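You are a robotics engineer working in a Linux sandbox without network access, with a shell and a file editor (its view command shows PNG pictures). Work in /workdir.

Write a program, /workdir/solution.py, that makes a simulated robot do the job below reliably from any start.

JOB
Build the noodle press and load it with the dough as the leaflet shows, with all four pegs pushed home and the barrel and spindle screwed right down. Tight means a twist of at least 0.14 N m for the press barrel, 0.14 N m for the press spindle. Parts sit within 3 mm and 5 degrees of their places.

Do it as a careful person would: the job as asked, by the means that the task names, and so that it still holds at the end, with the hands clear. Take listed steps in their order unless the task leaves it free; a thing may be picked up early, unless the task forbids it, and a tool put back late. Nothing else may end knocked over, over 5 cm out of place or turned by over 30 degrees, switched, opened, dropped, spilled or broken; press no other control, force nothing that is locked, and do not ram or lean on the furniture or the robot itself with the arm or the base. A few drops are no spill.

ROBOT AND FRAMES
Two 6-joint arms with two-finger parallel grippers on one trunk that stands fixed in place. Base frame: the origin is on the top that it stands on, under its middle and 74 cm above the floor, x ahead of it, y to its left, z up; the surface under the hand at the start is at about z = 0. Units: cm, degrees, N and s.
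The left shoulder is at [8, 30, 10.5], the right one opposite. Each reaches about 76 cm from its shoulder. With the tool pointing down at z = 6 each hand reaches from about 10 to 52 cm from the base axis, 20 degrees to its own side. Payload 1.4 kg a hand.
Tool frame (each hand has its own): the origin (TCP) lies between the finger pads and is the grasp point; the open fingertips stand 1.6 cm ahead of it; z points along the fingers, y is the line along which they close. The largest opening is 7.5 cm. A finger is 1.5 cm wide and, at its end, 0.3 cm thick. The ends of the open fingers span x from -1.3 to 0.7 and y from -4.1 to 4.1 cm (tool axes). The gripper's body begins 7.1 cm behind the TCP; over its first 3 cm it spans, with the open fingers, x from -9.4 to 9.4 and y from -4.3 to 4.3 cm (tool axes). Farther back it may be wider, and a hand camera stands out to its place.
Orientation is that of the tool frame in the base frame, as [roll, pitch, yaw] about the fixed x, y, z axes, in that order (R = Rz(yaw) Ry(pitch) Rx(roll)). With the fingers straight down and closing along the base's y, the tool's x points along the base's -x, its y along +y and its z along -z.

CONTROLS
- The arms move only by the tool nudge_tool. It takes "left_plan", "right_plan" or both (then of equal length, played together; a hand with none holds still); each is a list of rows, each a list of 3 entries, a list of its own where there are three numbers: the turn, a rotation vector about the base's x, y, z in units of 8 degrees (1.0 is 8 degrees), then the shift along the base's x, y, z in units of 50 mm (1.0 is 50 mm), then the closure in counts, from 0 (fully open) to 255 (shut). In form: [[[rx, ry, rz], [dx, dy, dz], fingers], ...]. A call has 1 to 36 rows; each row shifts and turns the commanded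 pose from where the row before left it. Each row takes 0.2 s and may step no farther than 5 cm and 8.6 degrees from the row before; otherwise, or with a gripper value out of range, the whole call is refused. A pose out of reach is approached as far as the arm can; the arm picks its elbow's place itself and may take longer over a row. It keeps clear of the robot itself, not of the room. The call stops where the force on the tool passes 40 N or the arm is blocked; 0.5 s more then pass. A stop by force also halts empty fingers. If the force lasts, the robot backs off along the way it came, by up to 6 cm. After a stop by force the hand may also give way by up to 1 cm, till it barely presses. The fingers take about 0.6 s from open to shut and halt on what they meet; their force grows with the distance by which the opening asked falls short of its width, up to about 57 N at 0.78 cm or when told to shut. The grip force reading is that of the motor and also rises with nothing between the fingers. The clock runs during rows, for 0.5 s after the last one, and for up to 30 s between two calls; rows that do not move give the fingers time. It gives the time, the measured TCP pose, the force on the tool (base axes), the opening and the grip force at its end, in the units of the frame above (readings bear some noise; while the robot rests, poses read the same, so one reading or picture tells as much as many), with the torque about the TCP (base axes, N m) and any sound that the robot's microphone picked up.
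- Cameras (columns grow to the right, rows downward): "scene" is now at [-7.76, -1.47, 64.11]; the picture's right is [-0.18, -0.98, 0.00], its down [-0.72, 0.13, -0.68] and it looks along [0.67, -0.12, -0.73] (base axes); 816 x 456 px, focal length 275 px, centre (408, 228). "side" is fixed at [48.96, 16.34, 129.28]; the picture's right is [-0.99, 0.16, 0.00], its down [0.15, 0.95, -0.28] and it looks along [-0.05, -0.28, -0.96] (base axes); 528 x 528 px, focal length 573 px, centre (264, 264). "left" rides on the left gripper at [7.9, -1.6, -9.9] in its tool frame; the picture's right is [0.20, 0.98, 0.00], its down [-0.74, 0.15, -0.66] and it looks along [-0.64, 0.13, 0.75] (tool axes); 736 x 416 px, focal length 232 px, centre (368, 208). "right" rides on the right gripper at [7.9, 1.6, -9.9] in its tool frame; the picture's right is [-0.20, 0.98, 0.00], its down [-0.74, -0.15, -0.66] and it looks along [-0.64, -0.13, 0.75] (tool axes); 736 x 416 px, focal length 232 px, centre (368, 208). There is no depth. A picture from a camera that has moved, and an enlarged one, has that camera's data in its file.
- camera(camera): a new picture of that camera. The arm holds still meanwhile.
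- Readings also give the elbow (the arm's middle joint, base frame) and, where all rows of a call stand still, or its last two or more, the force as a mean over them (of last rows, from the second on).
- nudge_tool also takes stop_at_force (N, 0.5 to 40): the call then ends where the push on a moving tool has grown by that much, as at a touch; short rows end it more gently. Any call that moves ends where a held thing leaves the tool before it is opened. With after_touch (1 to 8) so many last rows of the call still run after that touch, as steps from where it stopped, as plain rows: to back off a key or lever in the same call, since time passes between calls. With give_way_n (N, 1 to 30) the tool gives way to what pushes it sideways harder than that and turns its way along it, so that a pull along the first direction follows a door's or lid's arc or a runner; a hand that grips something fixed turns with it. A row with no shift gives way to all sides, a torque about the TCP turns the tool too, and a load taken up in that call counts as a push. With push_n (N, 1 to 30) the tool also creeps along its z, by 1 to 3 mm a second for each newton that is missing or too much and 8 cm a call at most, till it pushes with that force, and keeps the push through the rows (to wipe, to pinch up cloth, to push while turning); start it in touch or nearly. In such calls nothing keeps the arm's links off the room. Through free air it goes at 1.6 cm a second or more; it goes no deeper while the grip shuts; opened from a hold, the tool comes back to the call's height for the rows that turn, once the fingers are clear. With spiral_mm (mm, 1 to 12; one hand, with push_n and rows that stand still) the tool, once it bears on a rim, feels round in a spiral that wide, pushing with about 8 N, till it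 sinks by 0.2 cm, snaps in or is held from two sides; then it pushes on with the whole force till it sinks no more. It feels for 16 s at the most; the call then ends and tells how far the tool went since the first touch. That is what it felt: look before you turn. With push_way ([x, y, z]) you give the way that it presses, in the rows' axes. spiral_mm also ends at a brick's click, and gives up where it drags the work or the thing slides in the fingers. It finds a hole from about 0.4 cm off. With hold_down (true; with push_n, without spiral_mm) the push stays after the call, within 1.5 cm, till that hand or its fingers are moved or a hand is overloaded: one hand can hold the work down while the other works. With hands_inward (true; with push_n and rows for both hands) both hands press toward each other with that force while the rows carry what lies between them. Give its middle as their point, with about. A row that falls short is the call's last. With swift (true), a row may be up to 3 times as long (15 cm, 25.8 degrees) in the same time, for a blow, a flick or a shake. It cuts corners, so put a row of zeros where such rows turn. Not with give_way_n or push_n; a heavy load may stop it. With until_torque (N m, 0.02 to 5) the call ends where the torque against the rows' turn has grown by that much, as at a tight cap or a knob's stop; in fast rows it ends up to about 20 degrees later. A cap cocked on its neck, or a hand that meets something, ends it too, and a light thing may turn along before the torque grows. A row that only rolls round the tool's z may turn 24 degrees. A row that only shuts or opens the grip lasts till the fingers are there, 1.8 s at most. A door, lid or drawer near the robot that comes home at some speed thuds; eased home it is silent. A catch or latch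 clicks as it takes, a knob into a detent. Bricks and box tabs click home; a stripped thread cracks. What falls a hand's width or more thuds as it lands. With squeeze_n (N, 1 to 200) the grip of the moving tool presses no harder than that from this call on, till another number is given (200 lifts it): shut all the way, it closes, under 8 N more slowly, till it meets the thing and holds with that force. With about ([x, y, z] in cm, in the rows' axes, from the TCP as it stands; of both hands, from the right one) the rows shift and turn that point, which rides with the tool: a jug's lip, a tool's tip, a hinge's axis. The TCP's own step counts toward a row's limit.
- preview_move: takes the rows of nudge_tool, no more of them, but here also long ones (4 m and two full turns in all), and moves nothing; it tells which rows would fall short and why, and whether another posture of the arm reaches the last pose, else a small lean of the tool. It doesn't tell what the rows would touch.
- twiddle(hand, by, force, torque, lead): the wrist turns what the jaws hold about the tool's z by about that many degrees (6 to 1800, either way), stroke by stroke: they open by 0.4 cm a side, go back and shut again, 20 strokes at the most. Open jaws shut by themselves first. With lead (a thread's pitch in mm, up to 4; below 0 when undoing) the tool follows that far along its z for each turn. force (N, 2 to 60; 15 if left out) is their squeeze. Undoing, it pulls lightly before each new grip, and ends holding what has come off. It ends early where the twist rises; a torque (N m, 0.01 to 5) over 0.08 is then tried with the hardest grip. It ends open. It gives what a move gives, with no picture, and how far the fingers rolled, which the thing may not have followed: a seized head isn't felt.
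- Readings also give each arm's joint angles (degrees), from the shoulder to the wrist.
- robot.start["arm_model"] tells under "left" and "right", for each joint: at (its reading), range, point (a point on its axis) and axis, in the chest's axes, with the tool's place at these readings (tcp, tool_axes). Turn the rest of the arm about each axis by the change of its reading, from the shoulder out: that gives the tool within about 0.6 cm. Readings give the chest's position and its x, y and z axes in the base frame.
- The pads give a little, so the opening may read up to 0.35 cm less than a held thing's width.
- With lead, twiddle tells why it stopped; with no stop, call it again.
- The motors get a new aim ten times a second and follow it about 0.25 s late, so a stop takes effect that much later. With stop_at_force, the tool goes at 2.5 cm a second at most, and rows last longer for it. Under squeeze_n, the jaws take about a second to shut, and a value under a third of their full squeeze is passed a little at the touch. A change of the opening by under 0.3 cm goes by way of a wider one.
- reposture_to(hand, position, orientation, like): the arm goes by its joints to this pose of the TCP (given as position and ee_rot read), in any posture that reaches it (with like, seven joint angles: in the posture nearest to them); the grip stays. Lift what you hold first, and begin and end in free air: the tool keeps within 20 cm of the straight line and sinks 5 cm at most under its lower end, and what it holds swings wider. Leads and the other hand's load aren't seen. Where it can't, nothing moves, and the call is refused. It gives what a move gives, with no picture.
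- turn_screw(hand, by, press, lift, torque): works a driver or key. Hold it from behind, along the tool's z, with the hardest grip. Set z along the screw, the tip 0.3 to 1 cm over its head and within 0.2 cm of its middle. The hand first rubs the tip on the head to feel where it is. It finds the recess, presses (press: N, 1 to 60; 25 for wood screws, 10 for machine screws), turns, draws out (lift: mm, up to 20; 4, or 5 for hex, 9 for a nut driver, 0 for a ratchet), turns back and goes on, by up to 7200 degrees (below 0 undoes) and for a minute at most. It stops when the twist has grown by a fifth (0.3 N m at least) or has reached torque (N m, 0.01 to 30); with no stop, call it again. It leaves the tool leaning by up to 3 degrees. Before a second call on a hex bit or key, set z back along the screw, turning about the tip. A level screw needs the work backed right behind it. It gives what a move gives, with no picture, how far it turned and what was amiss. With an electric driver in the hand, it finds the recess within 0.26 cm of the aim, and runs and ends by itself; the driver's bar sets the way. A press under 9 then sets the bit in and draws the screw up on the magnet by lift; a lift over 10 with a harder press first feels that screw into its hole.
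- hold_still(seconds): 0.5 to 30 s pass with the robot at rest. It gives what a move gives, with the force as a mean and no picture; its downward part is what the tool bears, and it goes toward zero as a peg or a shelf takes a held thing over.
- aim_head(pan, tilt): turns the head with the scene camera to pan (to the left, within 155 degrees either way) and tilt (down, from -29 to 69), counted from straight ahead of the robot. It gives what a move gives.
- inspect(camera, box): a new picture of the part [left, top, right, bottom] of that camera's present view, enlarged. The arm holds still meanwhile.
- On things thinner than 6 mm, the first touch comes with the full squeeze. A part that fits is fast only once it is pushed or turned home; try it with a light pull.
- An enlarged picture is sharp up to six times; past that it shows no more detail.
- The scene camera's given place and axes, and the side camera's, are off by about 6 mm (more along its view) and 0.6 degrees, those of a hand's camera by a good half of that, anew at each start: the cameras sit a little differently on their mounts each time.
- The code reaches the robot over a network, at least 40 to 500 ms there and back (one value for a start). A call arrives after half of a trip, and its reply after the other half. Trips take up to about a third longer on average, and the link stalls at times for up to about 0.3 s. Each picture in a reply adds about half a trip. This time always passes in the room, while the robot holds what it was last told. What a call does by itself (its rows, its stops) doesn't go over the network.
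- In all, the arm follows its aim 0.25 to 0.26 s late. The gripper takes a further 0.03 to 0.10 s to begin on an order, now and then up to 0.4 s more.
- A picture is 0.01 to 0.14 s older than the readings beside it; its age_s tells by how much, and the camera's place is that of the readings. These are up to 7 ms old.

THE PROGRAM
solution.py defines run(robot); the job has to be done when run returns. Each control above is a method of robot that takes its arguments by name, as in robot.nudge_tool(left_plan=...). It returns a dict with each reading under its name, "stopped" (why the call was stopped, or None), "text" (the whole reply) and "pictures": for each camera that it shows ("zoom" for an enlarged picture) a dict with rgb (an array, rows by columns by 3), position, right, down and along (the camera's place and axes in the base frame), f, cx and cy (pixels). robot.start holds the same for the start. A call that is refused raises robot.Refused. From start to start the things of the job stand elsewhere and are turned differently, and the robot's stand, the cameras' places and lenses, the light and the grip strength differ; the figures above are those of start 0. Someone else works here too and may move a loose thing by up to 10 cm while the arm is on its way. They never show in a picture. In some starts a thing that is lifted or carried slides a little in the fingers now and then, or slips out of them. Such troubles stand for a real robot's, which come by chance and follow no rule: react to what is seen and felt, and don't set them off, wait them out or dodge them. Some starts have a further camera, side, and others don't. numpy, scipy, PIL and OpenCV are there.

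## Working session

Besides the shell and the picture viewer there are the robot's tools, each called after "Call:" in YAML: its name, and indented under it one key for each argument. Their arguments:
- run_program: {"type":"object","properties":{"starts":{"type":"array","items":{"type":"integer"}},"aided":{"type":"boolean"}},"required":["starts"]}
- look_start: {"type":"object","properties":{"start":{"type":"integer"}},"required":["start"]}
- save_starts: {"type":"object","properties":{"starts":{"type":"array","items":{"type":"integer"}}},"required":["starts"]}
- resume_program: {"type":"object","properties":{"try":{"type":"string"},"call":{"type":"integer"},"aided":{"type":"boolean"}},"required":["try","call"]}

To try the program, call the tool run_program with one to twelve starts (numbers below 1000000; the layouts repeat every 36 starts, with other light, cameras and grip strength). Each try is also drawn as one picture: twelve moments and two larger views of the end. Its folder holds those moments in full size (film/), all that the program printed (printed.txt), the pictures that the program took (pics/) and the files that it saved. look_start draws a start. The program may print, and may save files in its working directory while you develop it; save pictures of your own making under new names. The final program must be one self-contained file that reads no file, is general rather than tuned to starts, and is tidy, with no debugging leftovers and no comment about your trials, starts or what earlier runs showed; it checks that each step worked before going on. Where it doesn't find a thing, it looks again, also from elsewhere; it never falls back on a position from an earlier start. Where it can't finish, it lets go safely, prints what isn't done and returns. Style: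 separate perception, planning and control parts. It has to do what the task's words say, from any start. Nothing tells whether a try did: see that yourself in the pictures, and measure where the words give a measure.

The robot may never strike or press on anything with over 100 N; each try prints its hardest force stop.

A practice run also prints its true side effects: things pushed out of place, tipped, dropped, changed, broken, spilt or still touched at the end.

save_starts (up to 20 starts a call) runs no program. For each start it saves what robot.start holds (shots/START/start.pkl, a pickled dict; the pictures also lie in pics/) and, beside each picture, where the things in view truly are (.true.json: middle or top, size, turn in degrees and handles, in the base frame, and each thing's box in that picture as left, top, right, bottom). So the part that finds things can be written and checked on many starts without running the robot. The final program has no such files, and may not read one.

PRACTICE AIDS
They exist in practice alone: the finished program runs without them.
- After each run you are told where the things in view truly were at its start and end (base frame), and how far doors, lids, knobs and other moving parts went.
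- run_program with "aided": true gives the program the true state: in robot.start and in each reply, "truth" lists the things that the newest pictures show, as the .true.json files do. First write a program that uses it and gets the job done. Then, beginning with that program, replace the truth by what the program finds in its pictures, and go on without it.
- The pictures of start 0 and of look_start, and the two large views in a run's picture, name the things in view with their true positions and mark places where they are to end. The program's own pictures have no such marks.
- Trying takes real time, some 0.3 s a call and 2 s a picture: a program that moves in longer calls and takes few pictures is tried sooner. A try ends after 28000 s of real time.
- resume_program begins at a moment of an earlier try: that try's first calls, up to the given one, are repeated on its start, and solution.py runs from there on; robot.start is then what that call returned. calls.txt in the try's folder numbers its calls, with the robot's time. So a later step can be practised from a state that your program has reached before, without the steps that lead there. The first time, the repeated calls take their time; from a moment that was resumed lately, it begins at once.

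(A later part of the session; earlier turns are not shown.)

View /workdir/pics/b.jpg

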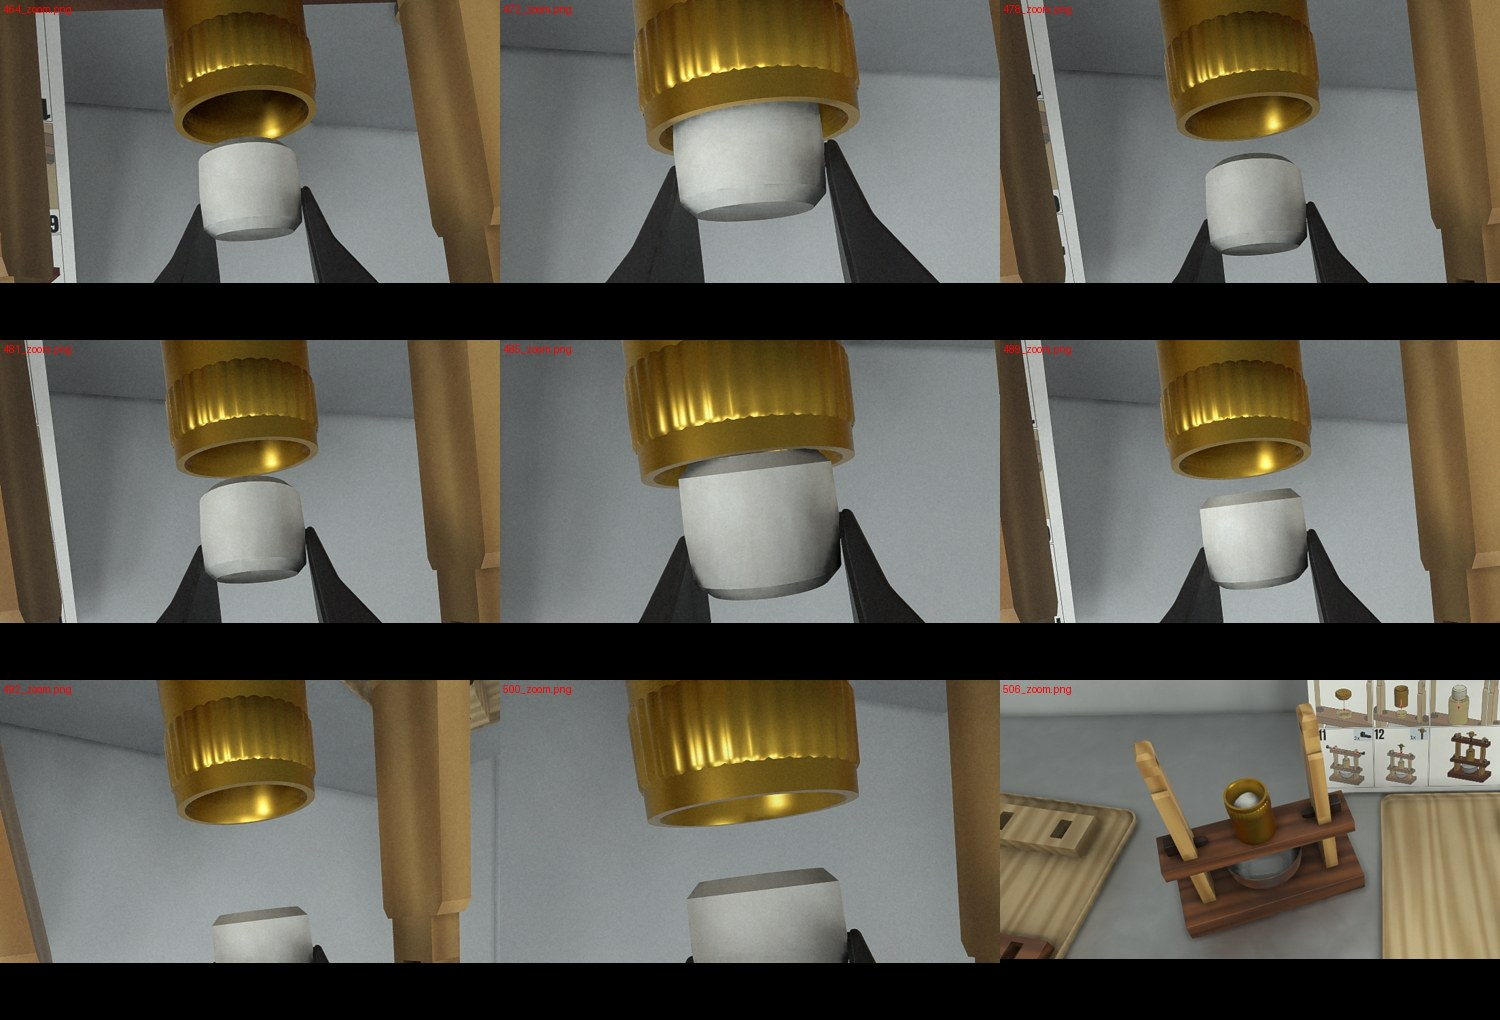

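View /workdir/pics/a.jpg

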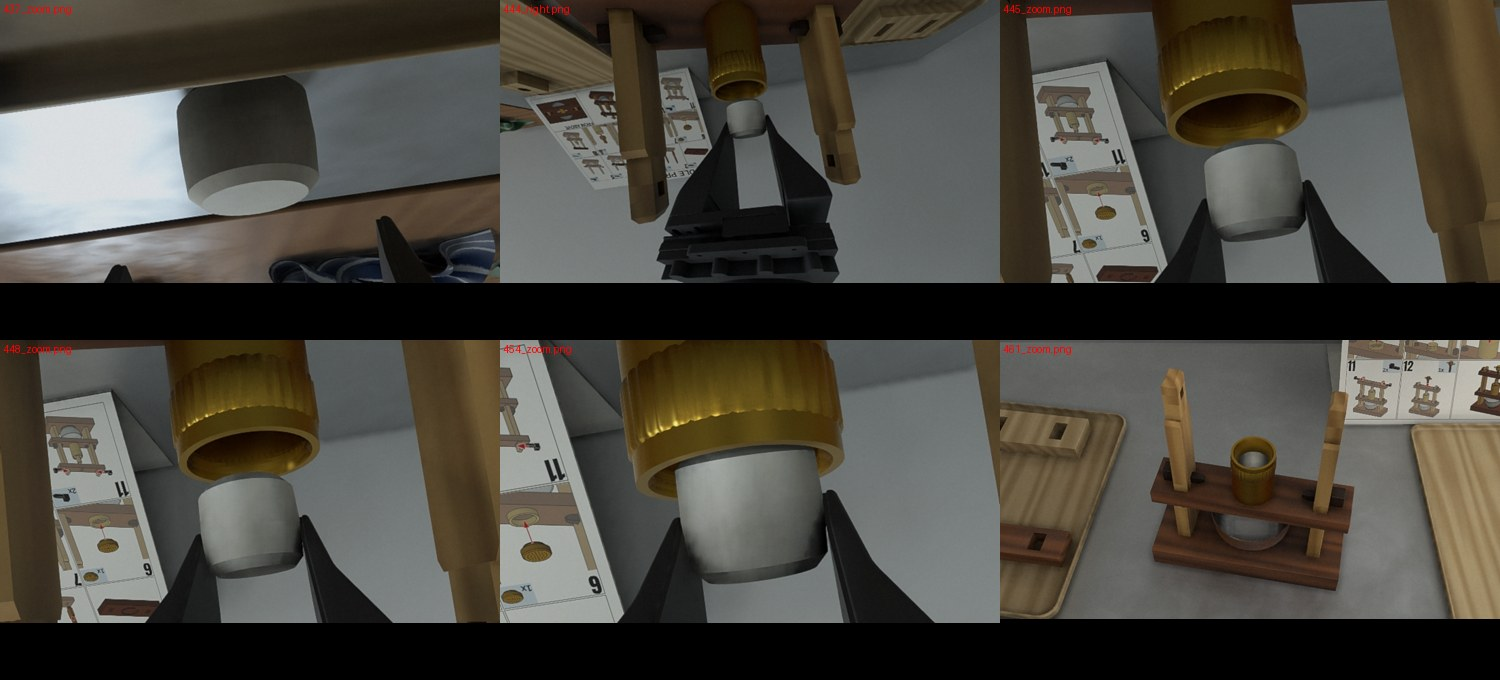

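```bash
cd /workdir && cat dev/harness.py; cat dev/k.py
```

```text
# ---- dev harness ----
import pickle as _pk, time as _tm, os as _os, traceback as _tb, builtins as _bi
np.set_printoptions(precision=2,suppress=True,linewidth=220)
cv2.setNumThreads(1)
_LOG=open('log.txt','w'); _T0=_tm.time(); _ST=dict(calls=0,time=0,last=None,pic=0)
def log(*a): _LOG.write('#%d t%.0f '%(_ST['calls'],_ST['time'])+' '.join(('%.2f'%x if isinstance(x,(float,np.floating)) else str(x)) for x in a)+'\n'); _LOG.flush()
def ps(T): return '(%.2f %.2f %.2f y%.1f t%.1f)'%(*T[:3,3],yaw_of(T),tilt_of(T))
def dv(A,B): s=step_between(A,B); return '[%.2f %.2f %.2f | %.1f %.1f %.1f]'%(*s[3:],*(s[:3]/RAD))
class Rob:
    def __init__(s,r): s.r=r; s.start=r.start; s.Refused=r.Refused; _ST['last']=r.start; _ST['time']=r.start['time']
    def __getattr__(s,n):
        def f(**k):
            out=getattr(s.r,n)(**k); _ST['calls']+=1
            if 'time' in out: _ST['time']=out['time']
            if 'left_position' in out: _ST['last']=out
            if out.get('truth'): _ST['truth']=out['truth']
            if out.get('stopped'): log('STOPPED',out['stopped'])
            snd=[l for l in out.get('text','').split('\n') if 'sound' in l.lower() or 'hear' in l.lower()]
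            snd+=[l for l in out.get('text','').split('\n') if l and not l.startswith(('left_','right_','time','chest','head','left joints allow','right joints allow','{'))]
            snd=[l for l in snd if not (out.get('stopped') and l.startswith(out['stopped'][:20]))]
            if snd and n=='nudge_tool': log('TEXT',snd)
            return out
        return f
def wrapm(cls,name,after=None,before=None):
    f=getattr(cls,name)
    def g(self,*a,**k):
        if before: before(self,*a,**k)
        t=_tm.process_time(); r=f(self,*a,**k)
        if after: after(self,r,_tm.process_time()-t,*a,**k)
        return r
    setattr(cls,name,g)
def _fl(self,r,dt,postures,pace=1.0,free=True,**k):
    L=_ST['last']; log('   mv',self.side[0],'free' if free else 'CONT',ps(self.tool),'miss',dv(self.model.tool(self.aim),self.tool),'F',L[self.side+'_wrist_force'],'M',L[self.side+'_wrist_torque'],'op %.2f'%self.opening,k or '')
wrapm(Arm,'follow',_fl)
wrapm(Arm,'shut',lambda s,r,dt,*a: log('   shut',s.side,a,s.opening,_ST['last'][s.side+'_finger_force']))
_FITS=[]; _fit0=fit
def fit(sights,*a,**k):
    r=_fit0(sights,*a,**k); _FITS.extend(s for s in sights if s.view.size[0]<1000); del _FITS[:-120]; return r
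def overlay(name,views):
    ims=[]
    for v in views:
        im=v.rgb.copy(); last={}
        for s in _FITS:
            if s.view.rgb is v.rgb and hasattr(s,'points'): last[(id(s.shape),)+tuple(np.round(s.pose.T[:2,3]/3))]=s
        for s in last.values():
            if len(s.points):
                for p,w in zip(s.view.project(apply(s.pose.T,s.points)),s.support): cv2.circle(im,(int(p[0]*16),int(p[1]*16)),8,(0,255,0) if w>.5 else (255,0,255),-1,cv2.LINE_AA,4)
        ims.append(im)
    cv2.imwrite(name+'.jpg',np.concatenate(ims,1)[...,::-1],[cv2.IMWRITE_JPEG_QUALITY,92])
def _lb(self,arm,thing=None,*a,**k): _ST['b']=(arm.tool,thing.T if thing else None,arm.held.T if arm.held else None); _ST['q']=[]
def _la(self,r,dt,arm,thing=None,*a,**k):
    b=_ST['b']; n='k%04d'%_ST['calls']
    log('  LOOK',n,arm.side,r,'q',' '.join(_ST['q']),'tool',dv(b[0],arm.tool),(thing.kind.name+dv(b[1],thing.T)) if thing else '',('held '+dv(b[2],arm.held.T)) if arm.held and b[2] is not None else '','cpu %.1f'%dt)
    overlay(n,self.views)
wrapm(Eyes,'look',_la,_lb)
wrapm(Eyes,'look_from_head',lambda s,r,dt,arm,f:(_ST['q'].append('HEAD %s'%[round(x.quality(),2) for x in _FITS[-2:]]),_la(s,r,dt,arm)),lambda s,arm,f:_lb(s,arm))
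for _n in ('measure_held','place_camera','measure'):
    wrapm(Eyes,_n,(lambda n: lambda s,r,dt,*a,**k: _ST.setdefault('q',[]).append('%s=%.2f'%(n[-4:],r[0] if isinstance(r,tuple) else r)))(_n))
wrapm(Eyes,'identify',lambda s,r,dt,t,v,q: log('  IDENTIFY',t.kind.name,q,'->',r,ps(t.T),'cpu %.1f'%dt))
wrapm(Eyes,'calibrate_fingers',lambda s,r,dt,arm: log('  fingers',arm.side,r,dv(ArmModel(arm.side).mount,arm.model.mount)))
wrapm(Finder,'find',lambda s,r,dt,*a,**k: log('  FOUND',[(t.kind.name,ps(t.T)) for t in r] if len(r)<6 else len(r),'cpu %.1f'%dt))
def _mv(s,m,dt,*a): m.arm and log(' PLAN',m.arm.side,m.part.kind.name,ps(m.part.T),'cost %.1f'%m.cost,'grip',([g.pose is m.take.grip.pose for g in m.part.kind.grips+m.part.kind.spare]+[True]).index(True),'w%.1f'%m.take.grip.width,'tool tilt %.0f head %.0f'%(180-tilt_of(m.take.tool),azimuth(-m.take.tool[:3,0]+m.take.tool[:3,2])),'put',ps(m.put) if m.put is not None else None,'cpu %.1f'%dt)
wrapm(Planner,'next_move',_mv); wrapm(Planner,'move_off_site',_mv)
wrapm(Planner,'choose_site',lambda s,r,dt: log(' SITE',ps(s.site),'cpu %.1f'%dt))
wrapm(Room,'route',lambda s,r,dt,*a,**k: log('   route',len(r),'cpu %.1f'%dt) if len(r)>2 else None)
_KINDS={k.name:k for k in list(KIT)+[FRAME_TRAY,FITTINGS_TRAY]}
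def dump(job,name):
    th=lambda t:(t.kind.name,t.T)
    d=dict(things=[th(t) for t in job.world.things],site=job.planner.site,scene=job.eyes.scene.T if job.eyes.scene else None,calls=_ST['calls'],seated=[(s.name,T) for s,T in job.world.seated.items()],left=len(job.steps_left),
      arms=[dict({k:v for k,v in vars(a).items() if isinstance(v,(np.ndarray,int,float,bool))},model={k:v for k,v in vars(a.model).items() if k!='linkage'},held=th(a.held) if a.held else None,grip=tuple(a.grip) if a.grip else None) for a in job.arms])
    _pk.dump({n:(v.rgb.shape,v.f,v.centre) for n,v in job.eyes.lenses.items()},open('lenses.pkl','wb'))
    _pk.dump(d,open('st_%s.pkl'%name,'wb')); log('STATE',name,'real %.0f'%(_tm.time()-_T0),'rss',__import__('resource').getrusage(0).ru_maxrss//1024)
def load(job,path):
    d=_pk.load(open(path,'rb')); mk=lambda t:Thing(_KINDS[t[0]],t[1])
    job.world.things[:]=[mk(t) for t in d['things']]; job.planner.site=d['site']; job.eyes.scene=Estimate(d['scene']); _ST['calls']=d['calls']
    job.steps_left=LEAFLET_ORDER[14-d.get('left',14-len(d['seated'])):]
    for n,T in d['seated']: job.world.set_seat([s for s in LEAFLET_ORDER if s.name==n][0],T)
    S0=_pk.load(open(_os.path.dirname(path)+'/lenses.pkl','rb')) if _os.path.exists(_os.path.dirname(path)+'/lenses.pkl') else {}
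    for n,(sh,f,c) in S0.items(): job.eyes.lenses[n]=View(dict(rgb=np.zeros(sh,np.uint8),f=f,cx=c[0]+.5,cy=c[1]+.5),job.eyes.scene)
    for a,x in zip(job.arms,d['arms']):
        vars(a.model).update(x.pop('model')); h=x.pop('held'); g=x.pop('grip'); vars(a).update(x); a.held=mk(h) if h else None; a.grip=Grip(*g) if g else None; pass
def resume(job):
    "finds the saved state whose arm postures are those of robot.start"
    import glob
    if job.robot.start['time']<1: return None
    start=_os.getcwd().split('_start')[-1].split('_')[0]; best=[]
    for f in glob.glob('/workdir/runs/*_start%s*/st_*.pkl'%start):
        d=_pk.load(open(f,'rb')); best.append((round(sum(np.abs(a.q-x['q']).max() for a,x in zip(job.arms,d['arms'])),1),f))
    e,f=min(best)
    if _os.path.exists('/workdir/dev/force.txt'):
        f=open('/workdir/dev/force.txt').read().strip(); keep=[(a.q,a.aim,a.command,a.opening) for a in job.arms]; load(job,f)
        for a,k in zip(job.arms,keep): a.q,a.aim,a.command,a.opening=k
        log('RESUMED',f,'forced'); return f.split('st_')[-1][:-4]
    load(job,f); log('RESUMED',f,e); return f.split('st_')[-1][:-4]
Job.report=staticmethod(lambda e: log('MISHAP',type(e).__name__,e,' < '.join(f.name for f in _tb.extract_tb(e.__traceback__)[::-1] if f.name!='g')))
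wrapm(Finder,'review',lambda s,r,dt: log('  REVIEW missing',[k.name for k in s.world.missing()],'cpu %.1f'%dt) or cv2.imwrite('v%04d.jpg'%_ST['calls'],s.view.rgb[...,::-1]))
wrapm(Arm,'shake_loose',lambda s,r,dt: log('   mv shake',dv(s.model.tool(s.aim),s.tool),'off %.2f'%s.off(s.model.tool(s.aim))))
def _se(s,r,dt,arm,seat,place,*a): n='k%04d'%_ST['calls']; log('  CHECK',n,seat.name,'q',' '.join(_ST.get('q',[])[-3:]),*((dv(place,r),ps(r),seat.holds(r)) if r is not None else ('NONE',))); overlay(n,s.views)
wrapm(Eyes,'look_at_seat',_se)
wrapm(Eyes,'dough_in_barrel',lambda s,r,dt: (log('  CHECK k%04d dough'%_ST['calls'],r),overlay('k%04d'%_ST['calls'],s.views)))
wrapm(Eyes,'hand_views',lambda s,r,dt,*a: setattr(s,'views',r))
wrapm(Eyes,'head_view',lambda s,r,dt,*a: setattr(s,'views',[r]))
wrapm(Builder,'stroke',lambda s,r,dt,sc,sq: log('STROKE',sc.seat.name,'sq',sq,'h',sc.height(),'head',sc.heading()-sc.last,'twist',r,ps(s.press.T)))
wrapm(Builder,'push_in',lambda s,r,dt,f: log(' PUSHED',f.seat.name,r,'dist',f.distance()))
wrapm(Builder,'lower_dough',lambda s,r,dt,f: log(' PUSHED',f.seat.name,r,'dist',f.distance()))
wrapm(Builder,'wiggle',lambda s,r,dt,f,d: log(' WIGGLE',f.seat.name,d,'dist',f.distance()))
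wrapm(Planner,'move_along',lambda s,m,dt,way: log(' PLAN base',m.arm.side,'cost',m.cost,len(m.put),'of',len(way),'tilt %.0f'%(180-tilt_of(m.take.tool)),ps(way[0]),ps(way[-1]),'cpu %.1f'%dt))
wrapm(Finder,'looks_like',lambda s,r,dt,t,si: _ST.setdefault('q',[]).append('col=%.2f'%r) if si.shape is None else None)
wrapm(Eyes,'rate_from_head',lambda s,r,dt,arm,poses: log('  HEADRATE',arm.held.kind.name,[(round(q,2),dv(arm.taken,T)) for q,T in sorted(zip(r,poses),key=lambda x:-x[0])[:3]],'first %.2f %.2f'%(r[0],r[1]),'cpu %.1f'%dt))
import sys,cv2,numpy as np
run=sys.argv[1]; sc=1.0; ims=[]
for n in sys.argv[2:]:
    if n[0]=='x': sc=float(n[1:]); continue
    im=cv2.imread('/workdir/runs/%s/%s'%(run,('k%04d.jpg'%int(n)) if n.isdigit() else n)); ims.append(im)
w=max(i.shape[1] for i in ims); ims=[np.pad(i,((0,0),(0,w-i.shape[1]),(0,0))) for i in ims]
cv2.imwrite('/workdir/pics/a.jpg',cv2.resize(np.concatenate(ims),None,fx=sc,fy=sc,interpolation=cv2.INTER_AREA),[1,90])
```

```bash
cd /workdir && for r in runs/054_* runs/053_*; do echo == $r; awk '/STATE t07/{p=1} /STATE s08/{p=0} p' $r/log.txt | grep -iE "held|MISHAP|PUSHED" | cut -c1-170; done
```

```text
== runs/054_start41
#591 t1275   LOOK k0591 right True q held=0.64 mera=0.79 sure=0.82 tool [-0.05 0.10 -0.03 | 0.1 0.1 0.2] base[0.06 -0.04 0.01 | -0.0 -0.0 0.0] held [-0.51 -0.04 0.52 | -0
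#594 t1279   LOOK k0594 right True q held=0.65 mera=0.78 sure=0.82 tool [0.00 0.05 0.01 | -0.0 0.0 0.1] base[0.03 0.03 -0.00 | -0.1 -0.0 -0.1] held [-0.00 0.00 0.00 | -0.
#601 t1292   LOOK k0601 right True q held=0.58 mera=0.77 tool [0.05 0.04 -0.03 | -0.0 -0.0 -0.0]  held [-0.16 -0.07 0.09 | 0.8 0.6 -0.8] cpu 0.4
#601 t1292  PUSHED dough True dist 3.79
== runs/054_start44
#405 t774   LOOK k0405 left True q held=0.61 mera=0.78 sure=0.80 tool [0.01 -0.04 -0.03 | 0.1 0.1 -0.1] base[0.07 0.10 0.01 | -0.0 -0.0 0.0] held [-0.10 0.04 0.04 | 0.3 0
#408 t775   LOOK k0408 left True q held=0.63 mera=0.77 sure=0.81 tool [0.01 0.01 -0.01 | -0.0 0.0 0.0] base[-0.01 -0.01 0.00 | 0.1 0.0 -0.1] held [0.00 0.01 -0.00 | 0.0 0
#412 t779   LOOK k0412 left True q held=0.66 mera=0.74 tool [0.03 0.04 0.01 | -0.0 -0.0 0.0]  held [0.06 -0.07 -0.07 | -0.5 0.3 0.3] cpu 0.2
#412 t779  PUSHED dough True dist 3.46
== runs/054_start46
#404 t924 MISHAP Mishap the dough is not where it was approach < pick < make < take_for < fit_part < do_step < insist
#424 t959   LOOK k0424 right True q held=0.65 mera=0.78 sure=0.81 tool [-0.04 0.13 0.01 | 0.1 0.0 0.3] base[0.04 -0.05 0.01 | -0.1 -0.0 0.0] held [-0.03 0.03 -0.01 | 0.1 
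#429 t967   LOOK k0429 right True q held=0.76 mera=0.79 tool [0.04 -0.01 -0.00 | -0.0 0.0 0.0]  held [0.01 -0.03 -0.01 | -0.2 -0.0 0.2] cpu 0.2
#429 t967  PUSHED dough True dist 3.46
== runs/054_start47
#479 t949   LOOK k0479 right True q held=0.70 mera=0.76 sure=0.81 tool [0.02 0.10 -0.03 | 0.1 -0.2 -0.1] base[0.07 -0.24 0.03 | -0.0 -0.1 -0.2] held [-0.03 0.04 -0.03 | 0
#482 t951   LOOK k0482 right True q held=0.69 mera=0.78 sure=0.81 tool [-0.04 0.09 -0.05 | -0.1 -0.0 0.0] base[-0.04 0.10 0.01 | 0.0 -0.0 0.1] held [-0.00 -0.00 0.00 | -0
#486 t955   LOOK k0486 right True q held=0.79 mera=0.77 tool [0.00 0.09 -0.00 | 0.0 -0.0 0.0]  held [-0.00 -0.03 -0.00 | 0.1 0.2 -0.1] cpu 0.2
#486 t955  PUSHED dough True dist 3.45
== runs/054_start48
#408 t964   LOOK k0408 right True q held=0.68 mera=0.74 sure=0.77 tool [0.03 -0.05 -0.03 | 0.1 -0.1 -0.1] base[-0.03 0.03 0.02 | -0.0 -0.0 0.0] held [-0.00 0.03 0.03 | -0
#412 t970   LOOK k0412 right True q held=0.72 mera=0.74 tool [-0.01 -0.01 -0.01 | -0.0 0.0 0.0]  held [0.00 -0.02 -0.01 | 0.3 0.1 -0.2] cpu 0.2
#412 t970  PUSHED dough True dist 3.44
== runs/054_start51
#394 t759 MISHAP Mishap the dough is not where it was approach < pick < make < take_for < fit_part < do_step < insist
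#414 t788   LOOK k0414 right True q held=0.57 mera=0.79 sure=0.82 tool [0.08 -0.06 -0.01 | 0.1 -0.0 0.0] base[0.02 -0.02 0.01 | -0.0 -0.1 0.3] held [-0.00 -0.02 0.01 | -0
#418 t793   LOOK k0418 right True q held=0.66 mera=0.78 tool [0.02 0.01 -0.01 | -0.0 0.0 0.0]  held [0.01 0.02 0.00 | 0.4 0.1 -0.2] cpu 0.2
#418 t793  PUSHED dough True dist 3.30
== runs/054_start55
#425 t839   LOOK k0425 right True q held=0.64 mera=0.76 sure=0.78 tool [0.03 0.01 -0.05 | 0.0 -0.1 0.1] base[-0.03 -0.09 0.02 | -0.1 -0.1 0.1] held [-0.04 0.02 -0.04 | -0
#431 t847   LOOK k0431 right True q held=0.71 mera=0.75 tool [-0.01 0.02 0.00 | 0.0 -0.0 0.1]  held [-0.01 -0.00 0.00 | 0.2 0.1 -0.2] cpu 0.2
#431 t847  PUSHED dough True dist 3.54
== runs/054_start61
#545 t1144   LOOK k0545 right True q held=0.66 mera=0.78 sure=0.78 tool [0.06 -0.03 -0.02 | 0.1 0.0 -0.1] base[-0.01 -0.00 0.01 | 0.0 -0.1 0.1] held [-0.02 0.03 0.01 | -0
#549 t1148   LOOK k0549 right True q held=0.74 mera=0.78 tool [-0.01 0.02 -0.00 | 0.0 -0.0 0.0]  held [0.01 -0.01 -0.00 | 0.3 0.1 -0.2] cpu 0.2
#549 t1148  PUSHED dough True dist 3.48
== runs/053_start39
#418 t790   LOOK k0418 right True q held=0.61 mera=0.80 sure=0.84 tool [0.02 -0.06 0.04 | -0.0 0.3 0.2] base[-0.02 0.03 -0.01 | -0.1 -0.1 0.0] held [-0.04 0.03 -0.03 | 0.
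#424 t798   LOOK k0424 right True q held=0.75 mera=0.80 tool [-0.03 0.05 -0.01 | -0.0 0.2 0.2]  held [0.01 -0.04 -0.01 | -0.3 0.1 0.3] cpu 0.2
#424 t798  PUSHED dough True dist 3.34
== runs/053_start41
#487 t1055   LOOK k0487 right True q held=0.60 mera=0.75 sure=0.83 tool [-0.04 0.03 0.03 | 0.0 0.0 0.3] base[0.13 0.05 0.01 | -0.0 -0.0 -0.4] held [-0.05 0.05 -0.03 | 0.1
#492 t1063   LOOK k0492 right True q held=0.76 mera=0.78 tool [0.02 0.02 0.00 | -0.0 -0.0 0.2]  held [0.01 -0.05 -0.01 | -0.3 0.1 0.3] cpu 0.2
#492 t1063  PUSHED dough True dist 3.32
== runs/053_start42
#414 t873 MISHAP Mishap the dough is not where it was approach < pick < make < take_for < fit_part < do_step < insist
#439 t908   LOOK k0439 right True q held=0.69 mera=0.75 sure=0.78 tool [0.07 -0.07 -0.01 | -0.1 -0.0 -0.0] base[-0.01 -0.00 0.03 | -0.1 -0.1 0.1] held [-0.02 0.02 0.01 | 
#443 t912   LOOK k0443 right True q held=0.73 mera=0.74 tool [0.02 -0.00 -0.02 | -0.0 0.0 -0.0]  held [0.01 -0.00 -0.01 | 0.3 0.1 -0.2] cpu 0.2
#443 t912  PUSHED dough True dist 3.49
== runs/053_start45
#450 t955   LOOK k0450 right True q held=0.68 mera=0.78 sure=0.83 tool [0.07 0.02 0.00 | -0.1 -0.0 0.1] base[-0.04 -0.09 0.03 | -0.1 -0.1 0.2] held [-0.01 0.03 0.00 | 0.0
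#453 t957   LOOK k0453 right True q held=0.67 mera=0.78 sure=0.82 tool [0.01 -0.02 0.00 | 0.0 -0.0 0.0] base[0.01 -0.02 -0.00 | -0.0 -0.0 0.0] held [0.01 -0.05 -0.01 | 0.
#460 t969   LOOK k0460 right True q held=0.78 mera=0.77 tool [-0.03 0.04 0.00 | 0.0 0.1 0.1]  held [-0.01 0.04 0.00 | 0.0 0.2 -0.0] cpu 0.2
#460 t969  PUSHED dough True dist 3.41
== runs/053_start47
#502 t990   LOOK k0502 right True q held=0.59 mera=0.74 sure=0.78 tool [-0.17 0.03 -0.07 | 0.2 -0.2 -0.2] base[0.16 -0.24 0.01 | -0.0 0.0 0.1] held [-0.05 0.08 -0.03 | 0.
#507 t996   LOOK k0507 right True q held=0.62 mera=0.78 sure=0.80 tool [-0.05 0.05 -0.07 | 0.0 -0.1 -0.1] base[-0.12 0.05 0.02 | -0.0 0.0 0.1] held [0.00 0.00 0.00 | -0.0
#513 t1006   LOOK k0513 right True q held=0.73 mera=0.77 tool [-0.02 0.06 -0.02 | 0.0 0.0 -0.1]  held [0.01 -0.09 -0.01 | -0.4 0.1 0.4] cpu 0.2
#513 t1006  PUSHED dough True dist 3.44
== runs/053_start50
#393 t818   LOOK k0393 right True q held=0.56 mera=0.77 sure=0.76 tool [-0.06 0.13 -0.08 | -0.2 -0.1 0.2] base[-0.05 0.02 0.05 | -0.2 -0.2 0.1] held [-0.01 -0.04 -0.01 | 
#397 t822   LOOK k0397 right True q held=0.62 mera=0.77 tool [-0.00 0.00 -0.04 | -0.0 -0.0 0.1]  held [-0.00 0.06 0.01 | 0.7 0.1 -0.4] cpu 0.2
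#397 t822  PUSHED dough True dist 3.37
== runs/053_start54
#439 t897   LOOK k0439 right True q held=0.62 mera=0.76 sure=0.79 tool [0.05 -0.08 0.02 | -0.0 -0.0 -0.1] base[0.07 0.08 0.04 | -0.2 -0.1 0.2] held [-0.06 -0.06 -0.07 | -
#444 t903   LOOK k0444 right True q held=0.65 mera=0.75 tool [0.01 0.01 -0.01 | 0.0 0.0 0.0]  held [0.02 0.04 0.01 | 0.1 0.2 -0.1] cpu 0.3
#444 t903  PUSHED dough True dist 3.43
== runs/053_start55
== runs/053_start56
#413 t892   LOOK k0413 right True q held=0.69 mera=0.79 sure=0.80 tool [-0.01 0.07 -0.01 | -0.1 -0.0 0.1] base[0.03 -0.04 0.04 | -0.2 -0.1 0.2] held [-0.02 0.01 -0.04 | -
#417 t896   LOOK k0417 right True q held=0.73 mera=0.77 tool [-0.02 0.01 -0.05 | 0.0 -0.0 0.0]  held [-0.01 -0.02 -0.00 | 0.0 0.2 -0.0] cpu 0.2
#417 t896  PUSHED dough True dist 3.52
== runs/053_start61
#559 t1168 MISHAP Mishap the part has left the tool break_off < send < follow < go < travel < insert < fit_part < do_step < insist
#613 t1296   LOOK k0613 right True q held=0.68 mera=0.79 sure=0.82 tool [0.07 0.03 -0.06 | -0.1 -0.0 -0.1] base[0.03 0.02 0.02 | -0.1 -0.1 -0.1] held [-0.04 0.04 -0.02 | 
#619 t1304   LOOK k0619 right True q held=0.78 mera=0.79 tool [-0.02 0.05 0.03 | 0.1 -0.0 0.1]  held [0.01 -0.02 -0.01 | 0.1 0.1 -0.1] cpu 0.2
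#619 t1304  PUSHED dough True dist 3.46
```

```bash
cd /workdir && grep -c find_slid runs/053_start39/solution.py runs/047_start*/solution.py | head -3; python dev/k.py 054_start41 591 601 && cp pics/a.jpg pics/b.jpg; python dev/k.py 054_start51 414 418; sed -n 1,200p src/30_fit.py
```

```text
runs/053_start39/solution.py:2
runs/047_start13/solution.py:0
runs/047_start17/solution.py:0


# ======================================================================
# Perception: fitting the models to the edges in pictures
# ======================================================================

class View:
    """A picture with the place of the camera that took it."""
    COLOUR_AXES = np.array([[0.3, 0.5, 0.2], [1.3, -1.3, 0.0], [0.5, 0.5, -1.0]])
    FINE = 16      # steps of a smoothed picture in one grey level

    def __init__(self, picture, camera, covers=(), riders=()):
        self.rgb = picture['rgb']
        self.f = float(picture['f'])
        self.centre = np.array([picture['cx'], picture['cy']], float) - 0.5
        self.size = np.array(self.rgb.shape[1::-1])
        self.camera = camera
        self.covers = list(covers)     # (shape, pose, margin) of what may stand in the way
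        self.riders = list(riders)     # the same for what rides with the camera, in its frame
        self._smooth, self._edges = {}, {}

    def seen_from(self, camera, covers):
        """The same picture in another frame."""
        other = copy.copy(self)
        other.camera, other.covers, other.riders = camera, covers, list(self.riders)
        return other

    @property
    def eye(self):
        return self.camera.T[:3, 3]

    def local(self, points):
        return (np.asarray(points, float) - self.eye) @ self.camera.T[:3, :3]

    def project(self, points):
        p = self.local(points)
        return self.centre + self.f * p[..., :2] / np.maximum(p[..., 2:], 1e-3)

    def inside(self, pixels, border=3):
        return np.all((pixels >= border) & (pixels <= self.size - 1 - border), -1)

    def pixels_per_cm(self, point):
        return self.f / max(self.local(point)[2], 3.0)

    def smooth(self, blur):
        """Brightness and two colour differences, blurred by about so many pixels."""
        blur = 0.7 * 1.6 ** max(0, round(np.log(max(blur, 0.7) / 0.7) / np.log(1.6)))
        if blur not in self._smooth:
            image = cv2.transform(self.rgb.astype(np.int16), self.FINE * self.COLOUR_AXES)
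            self._smooth[blur] = cv2.GaussianBlur(image, (0, 0), blur)
        return self._smooth[blur]

    def edge_map(self, cell):
        """The edges, in cells of about so many pixels."""
        level = max(0, round(np.log(max(cell, 1)) / np.log(1.6)))
        if level not in self._edges:
            self._edges[level] = EdgeMap(self, 1.6 ** level)
        return self._edges[level]

    def covered(self, points):
        hidden = np.zeros(len(points), bool)
        for shape, T, margin in self.covers + [(shape, self.camera.T @ T, m) for shape, T, m in self.riders]:
            back = inverse(T)
            hidden |= shape.hides(apply(back, self.eye), apply(back, points), margin)
        return hidden


class EdgeMap:
    """Coarse maps of edge strength by direction, for searching a wider area."""
    DIRECTIONS = 8

    def __init__(self, view, cell):
        self.cell = cell
        image = cv2.resize(view.smooth(0.7 * cell), None, fx=1 / cell, fy=1 / cell)
        gx, gy = (cv2.Sobel(image, cv2.CV_32F, *d) / (3 * view.FINE) for d in ((1, 0), (0, 1)))
        xx, xy, yy = (gx * gx).sum(2), (gx * gy).sum(2), (gy * gy).sum(2)
        total = np.sqrt(xx + yy)
        maps = []
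        for angle in np.arange(self.DIRECTIONS) * np.pi / self.DIRECTIONS:
            c, s = float(np.cos(angle)), float(np.sin(angle))
            aligned = (c * c * xx + 2 * c * s * xy + s * s * yy) / (xx + yy + 1e-3)
            strength = total / (total + 20) * aligned ** 3
            own, around = (cv2.GaussianBlur(strength, (0, 0), blur) for blur in (0.8, 4))
            maps.append(np.pad(own - 0.6 * around, 1))
        self.maps = np.array(maps, np.float16)

    def at(self, pixels, tangents):
        """How strong an edge there is at these pixels along these tangents."""
        cells = np.clip((pixels + 0.5) / self.cell + 1, 0, np.array(self.maps.shape[:0:-1]) - 1).astype(int)
        ways = np.round(np.arctan2(tangents[..., 0], -tangents[..., 1]) / np.pi * self.DIRECTIONS).astype(int)
        return self.maps[ways % self.DIRECTIONS, cells[..., 1], cells[..., 0]].astype(np.float32)


def sample(image, pixels):
    """The image's values at pixels given as an array of shape (rows, columns, 2)."""
    return cv2.remap(image, pixels.astype(np.float32), None, cv2.INTER_LINEAR, borderMode=cv2.BORDER_REPLICATE)


class Sight:
    """One shape as one view shows it."""
    CONTRAST = 9.0      # a step of so many grey levels counts as half an edge

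    def __init__(self, view, shape, pose, others=()):
        self.view, self.shape, self.pose = view, shape, pose
        self.others = others           # (shape, estimate) of fitted things that may hide this one

    def trace(self):
        """Works out which edge points are in sight, and their normals in the picture."""
        view, T = self.view, self.pose.T
        eye = apply(inverse(T), view.eye)
        points, tangents, weights = self.shape.edges(eye)
        world = apply(T, points)
        pixels = view.project(world)
        along = view.project(world + 0.1 * tangents @ T[:3, :3].T) - pixels
        stretch = np.linalg.norm(along, axis=1) * view.local(world)[:, 2] / (0.1 * view.f)
        keep = np.flatnonzero(view.inside(pixels) & (view.local(world)[:, 2] > 2) & (stretch > 0.15))
        keep = keep[~self.shape.hides(eye, points[keep])]
        keep = keep[~self.hidden(world[keep])]
        self.points, self.pixels = points[keep], pixels[keep]
        self.along = unit(along[keep])
        self.normals = self.along[:, ::-1] * [-1, 1]
        outline = self.shape.on_outline(eye, self.points, tangents[keep])
        self.weights = np.where(outline, 1.0, 0.6 * weights[keep]) * np.minimum(stretch[keep] + 0.2, 1)
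        self.support = np.zeros(len(keep))
        return len(keep)

    def hidden(self, points):
        """Which points lie behind other things."""
        hidden = self.view.covered(points)
        for shape, other in self.others:
            back = inverse(other.T)
            hidden |= shape.hides(apply(back, self.view.eye), apply(back, points))
        return hidden

    def search(self, reach):
        """Finds the three strongest edges within reach (pixels) across each point."""
        step = max(reach / 8, 0.6)
        count = int(np.ceil(reach / step)) + 3
        offsets = np.arange(-count, count + 1) * step
        image = self.view.smooth(step * 0.8)
        line = self.pixels[:, None] + offsets[None, :, None] * self.normals[:, None]
        aside = max(step, 1.5) * self.along[:, None]
        values = sum(sample(image, line + k * aside) / (3 * View.FINE) for k in (-1, 0, 1))
        rise = np.linalg.norm(values[:, 4:] + values[:, 3:-1] - values[:, 1:-3] - values[:, :-4], axis=2) / 2
        left, mid, right = rise[:, :-2], rise[:, 1:-1], rise[:, 2:]
        peaks = np.where((mid >= left) & (mid > right), mid, 0)
        fine = 0.5 * (left - right) / np.minimum(left - 2 * mid + right, -1e-3)
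        best = np.argsort(-peaks, axis=1)[:, :3]
        found = np.take_along_axis(peaks, best, 1)
        self.offsets = np.take_along_axis(offsets[3:-3] + np.clip(fine, -0.5, 0.5) * step, best, 1)
        self.strengths = (found / (found + self.CONTRAST)) ** 2

    def equations(self, sigma):
        """Residuals, their weights, and their gradients with respect to the world points."""
        view = self.view
        world = apply(self.pose.T, self.points)
        local = view.local(world)
        residuals = np.sum((view.project(world) - self.pixels) * self.normals, 1)[:, None] - self.offsets
        likely = self.strengths * np.exp(-0.5 * (residuals / sigma) ** 2)
        share = likely / (likely.sum(1, keepdims=True) + 0.08)
        self.support = share.sum(1)
        residual = (share * residuals).sum(1) / np.maximum(self.support, 1e-9)
        slope = np.c_[self.normals, -np.sum(self.normals * local[:, :2], 1) / local[:, 2]] * view.f / local[:, 2:]
        return world, residual, self.weights * self.support, slope @ view.camera.T[:3, :3].T

    def quality(self):
        """The share of the outline and of the marked edges that the picture bears out."""
        if self.weights.sum() < 6:
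            return 0.0
        return float(self.weights @ self.support / self.weights.sum())

    def scale(self):
        return self.view.pixels_per_cm(apply(self.pose.T, self.shape.vertices().mean(0)))


def fit(sights, reaches=(0.4, 0.2, 0.1), priors=None):
    """Moves the unknown poses of things and cameras till the models lie on the pictures' edges.

    Each estimate ends with its new covariance. priors maps an estimate to the pose that it
    is expected at, if that is not where it begins."""
    unknown = []
    for sight in sights:
        for estimate in (sight.pose, sight.view.camera):
            if estimate.cov is not None and estimate not in unknown:
                unknown.append(estimate)
    slot = {estimate: slice(6 * k, 6 * k + 6) for k, estimate in enumerate(unknown)}
    expected = {estimate: (priors or {}).get(estimate, estimate.T).copy() for estimate in unknown}
    stiffness = {estimate: np.linalg.inv(estimate.cov) for estimate in unknown}
    size = 6 * len(unknown)
    H = None
    for stage, reach in enumerate(reaches):
        seen = [sight for sight in sights if sight.trace()]
        pixels = [max(reach * sight.scale(), 2.4 + 1.2 * (len(reaches) - 1 - stage)) for sight in seen]
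        for sight, span in zip(seen, pixels):
            sight.search(span)
        for share in (0.6, 0.45, 0.35, 0.3):
            H, g = np.zeros((size, size)), np.zeros(size)
            for estimate in unknown:
                H[slot[estimate], slot[estimate]] = stiffness[estimate]
                g[slot[estimate]] = stiffness[estimate] @ step_between(expected[estimate], estimate.T)
```

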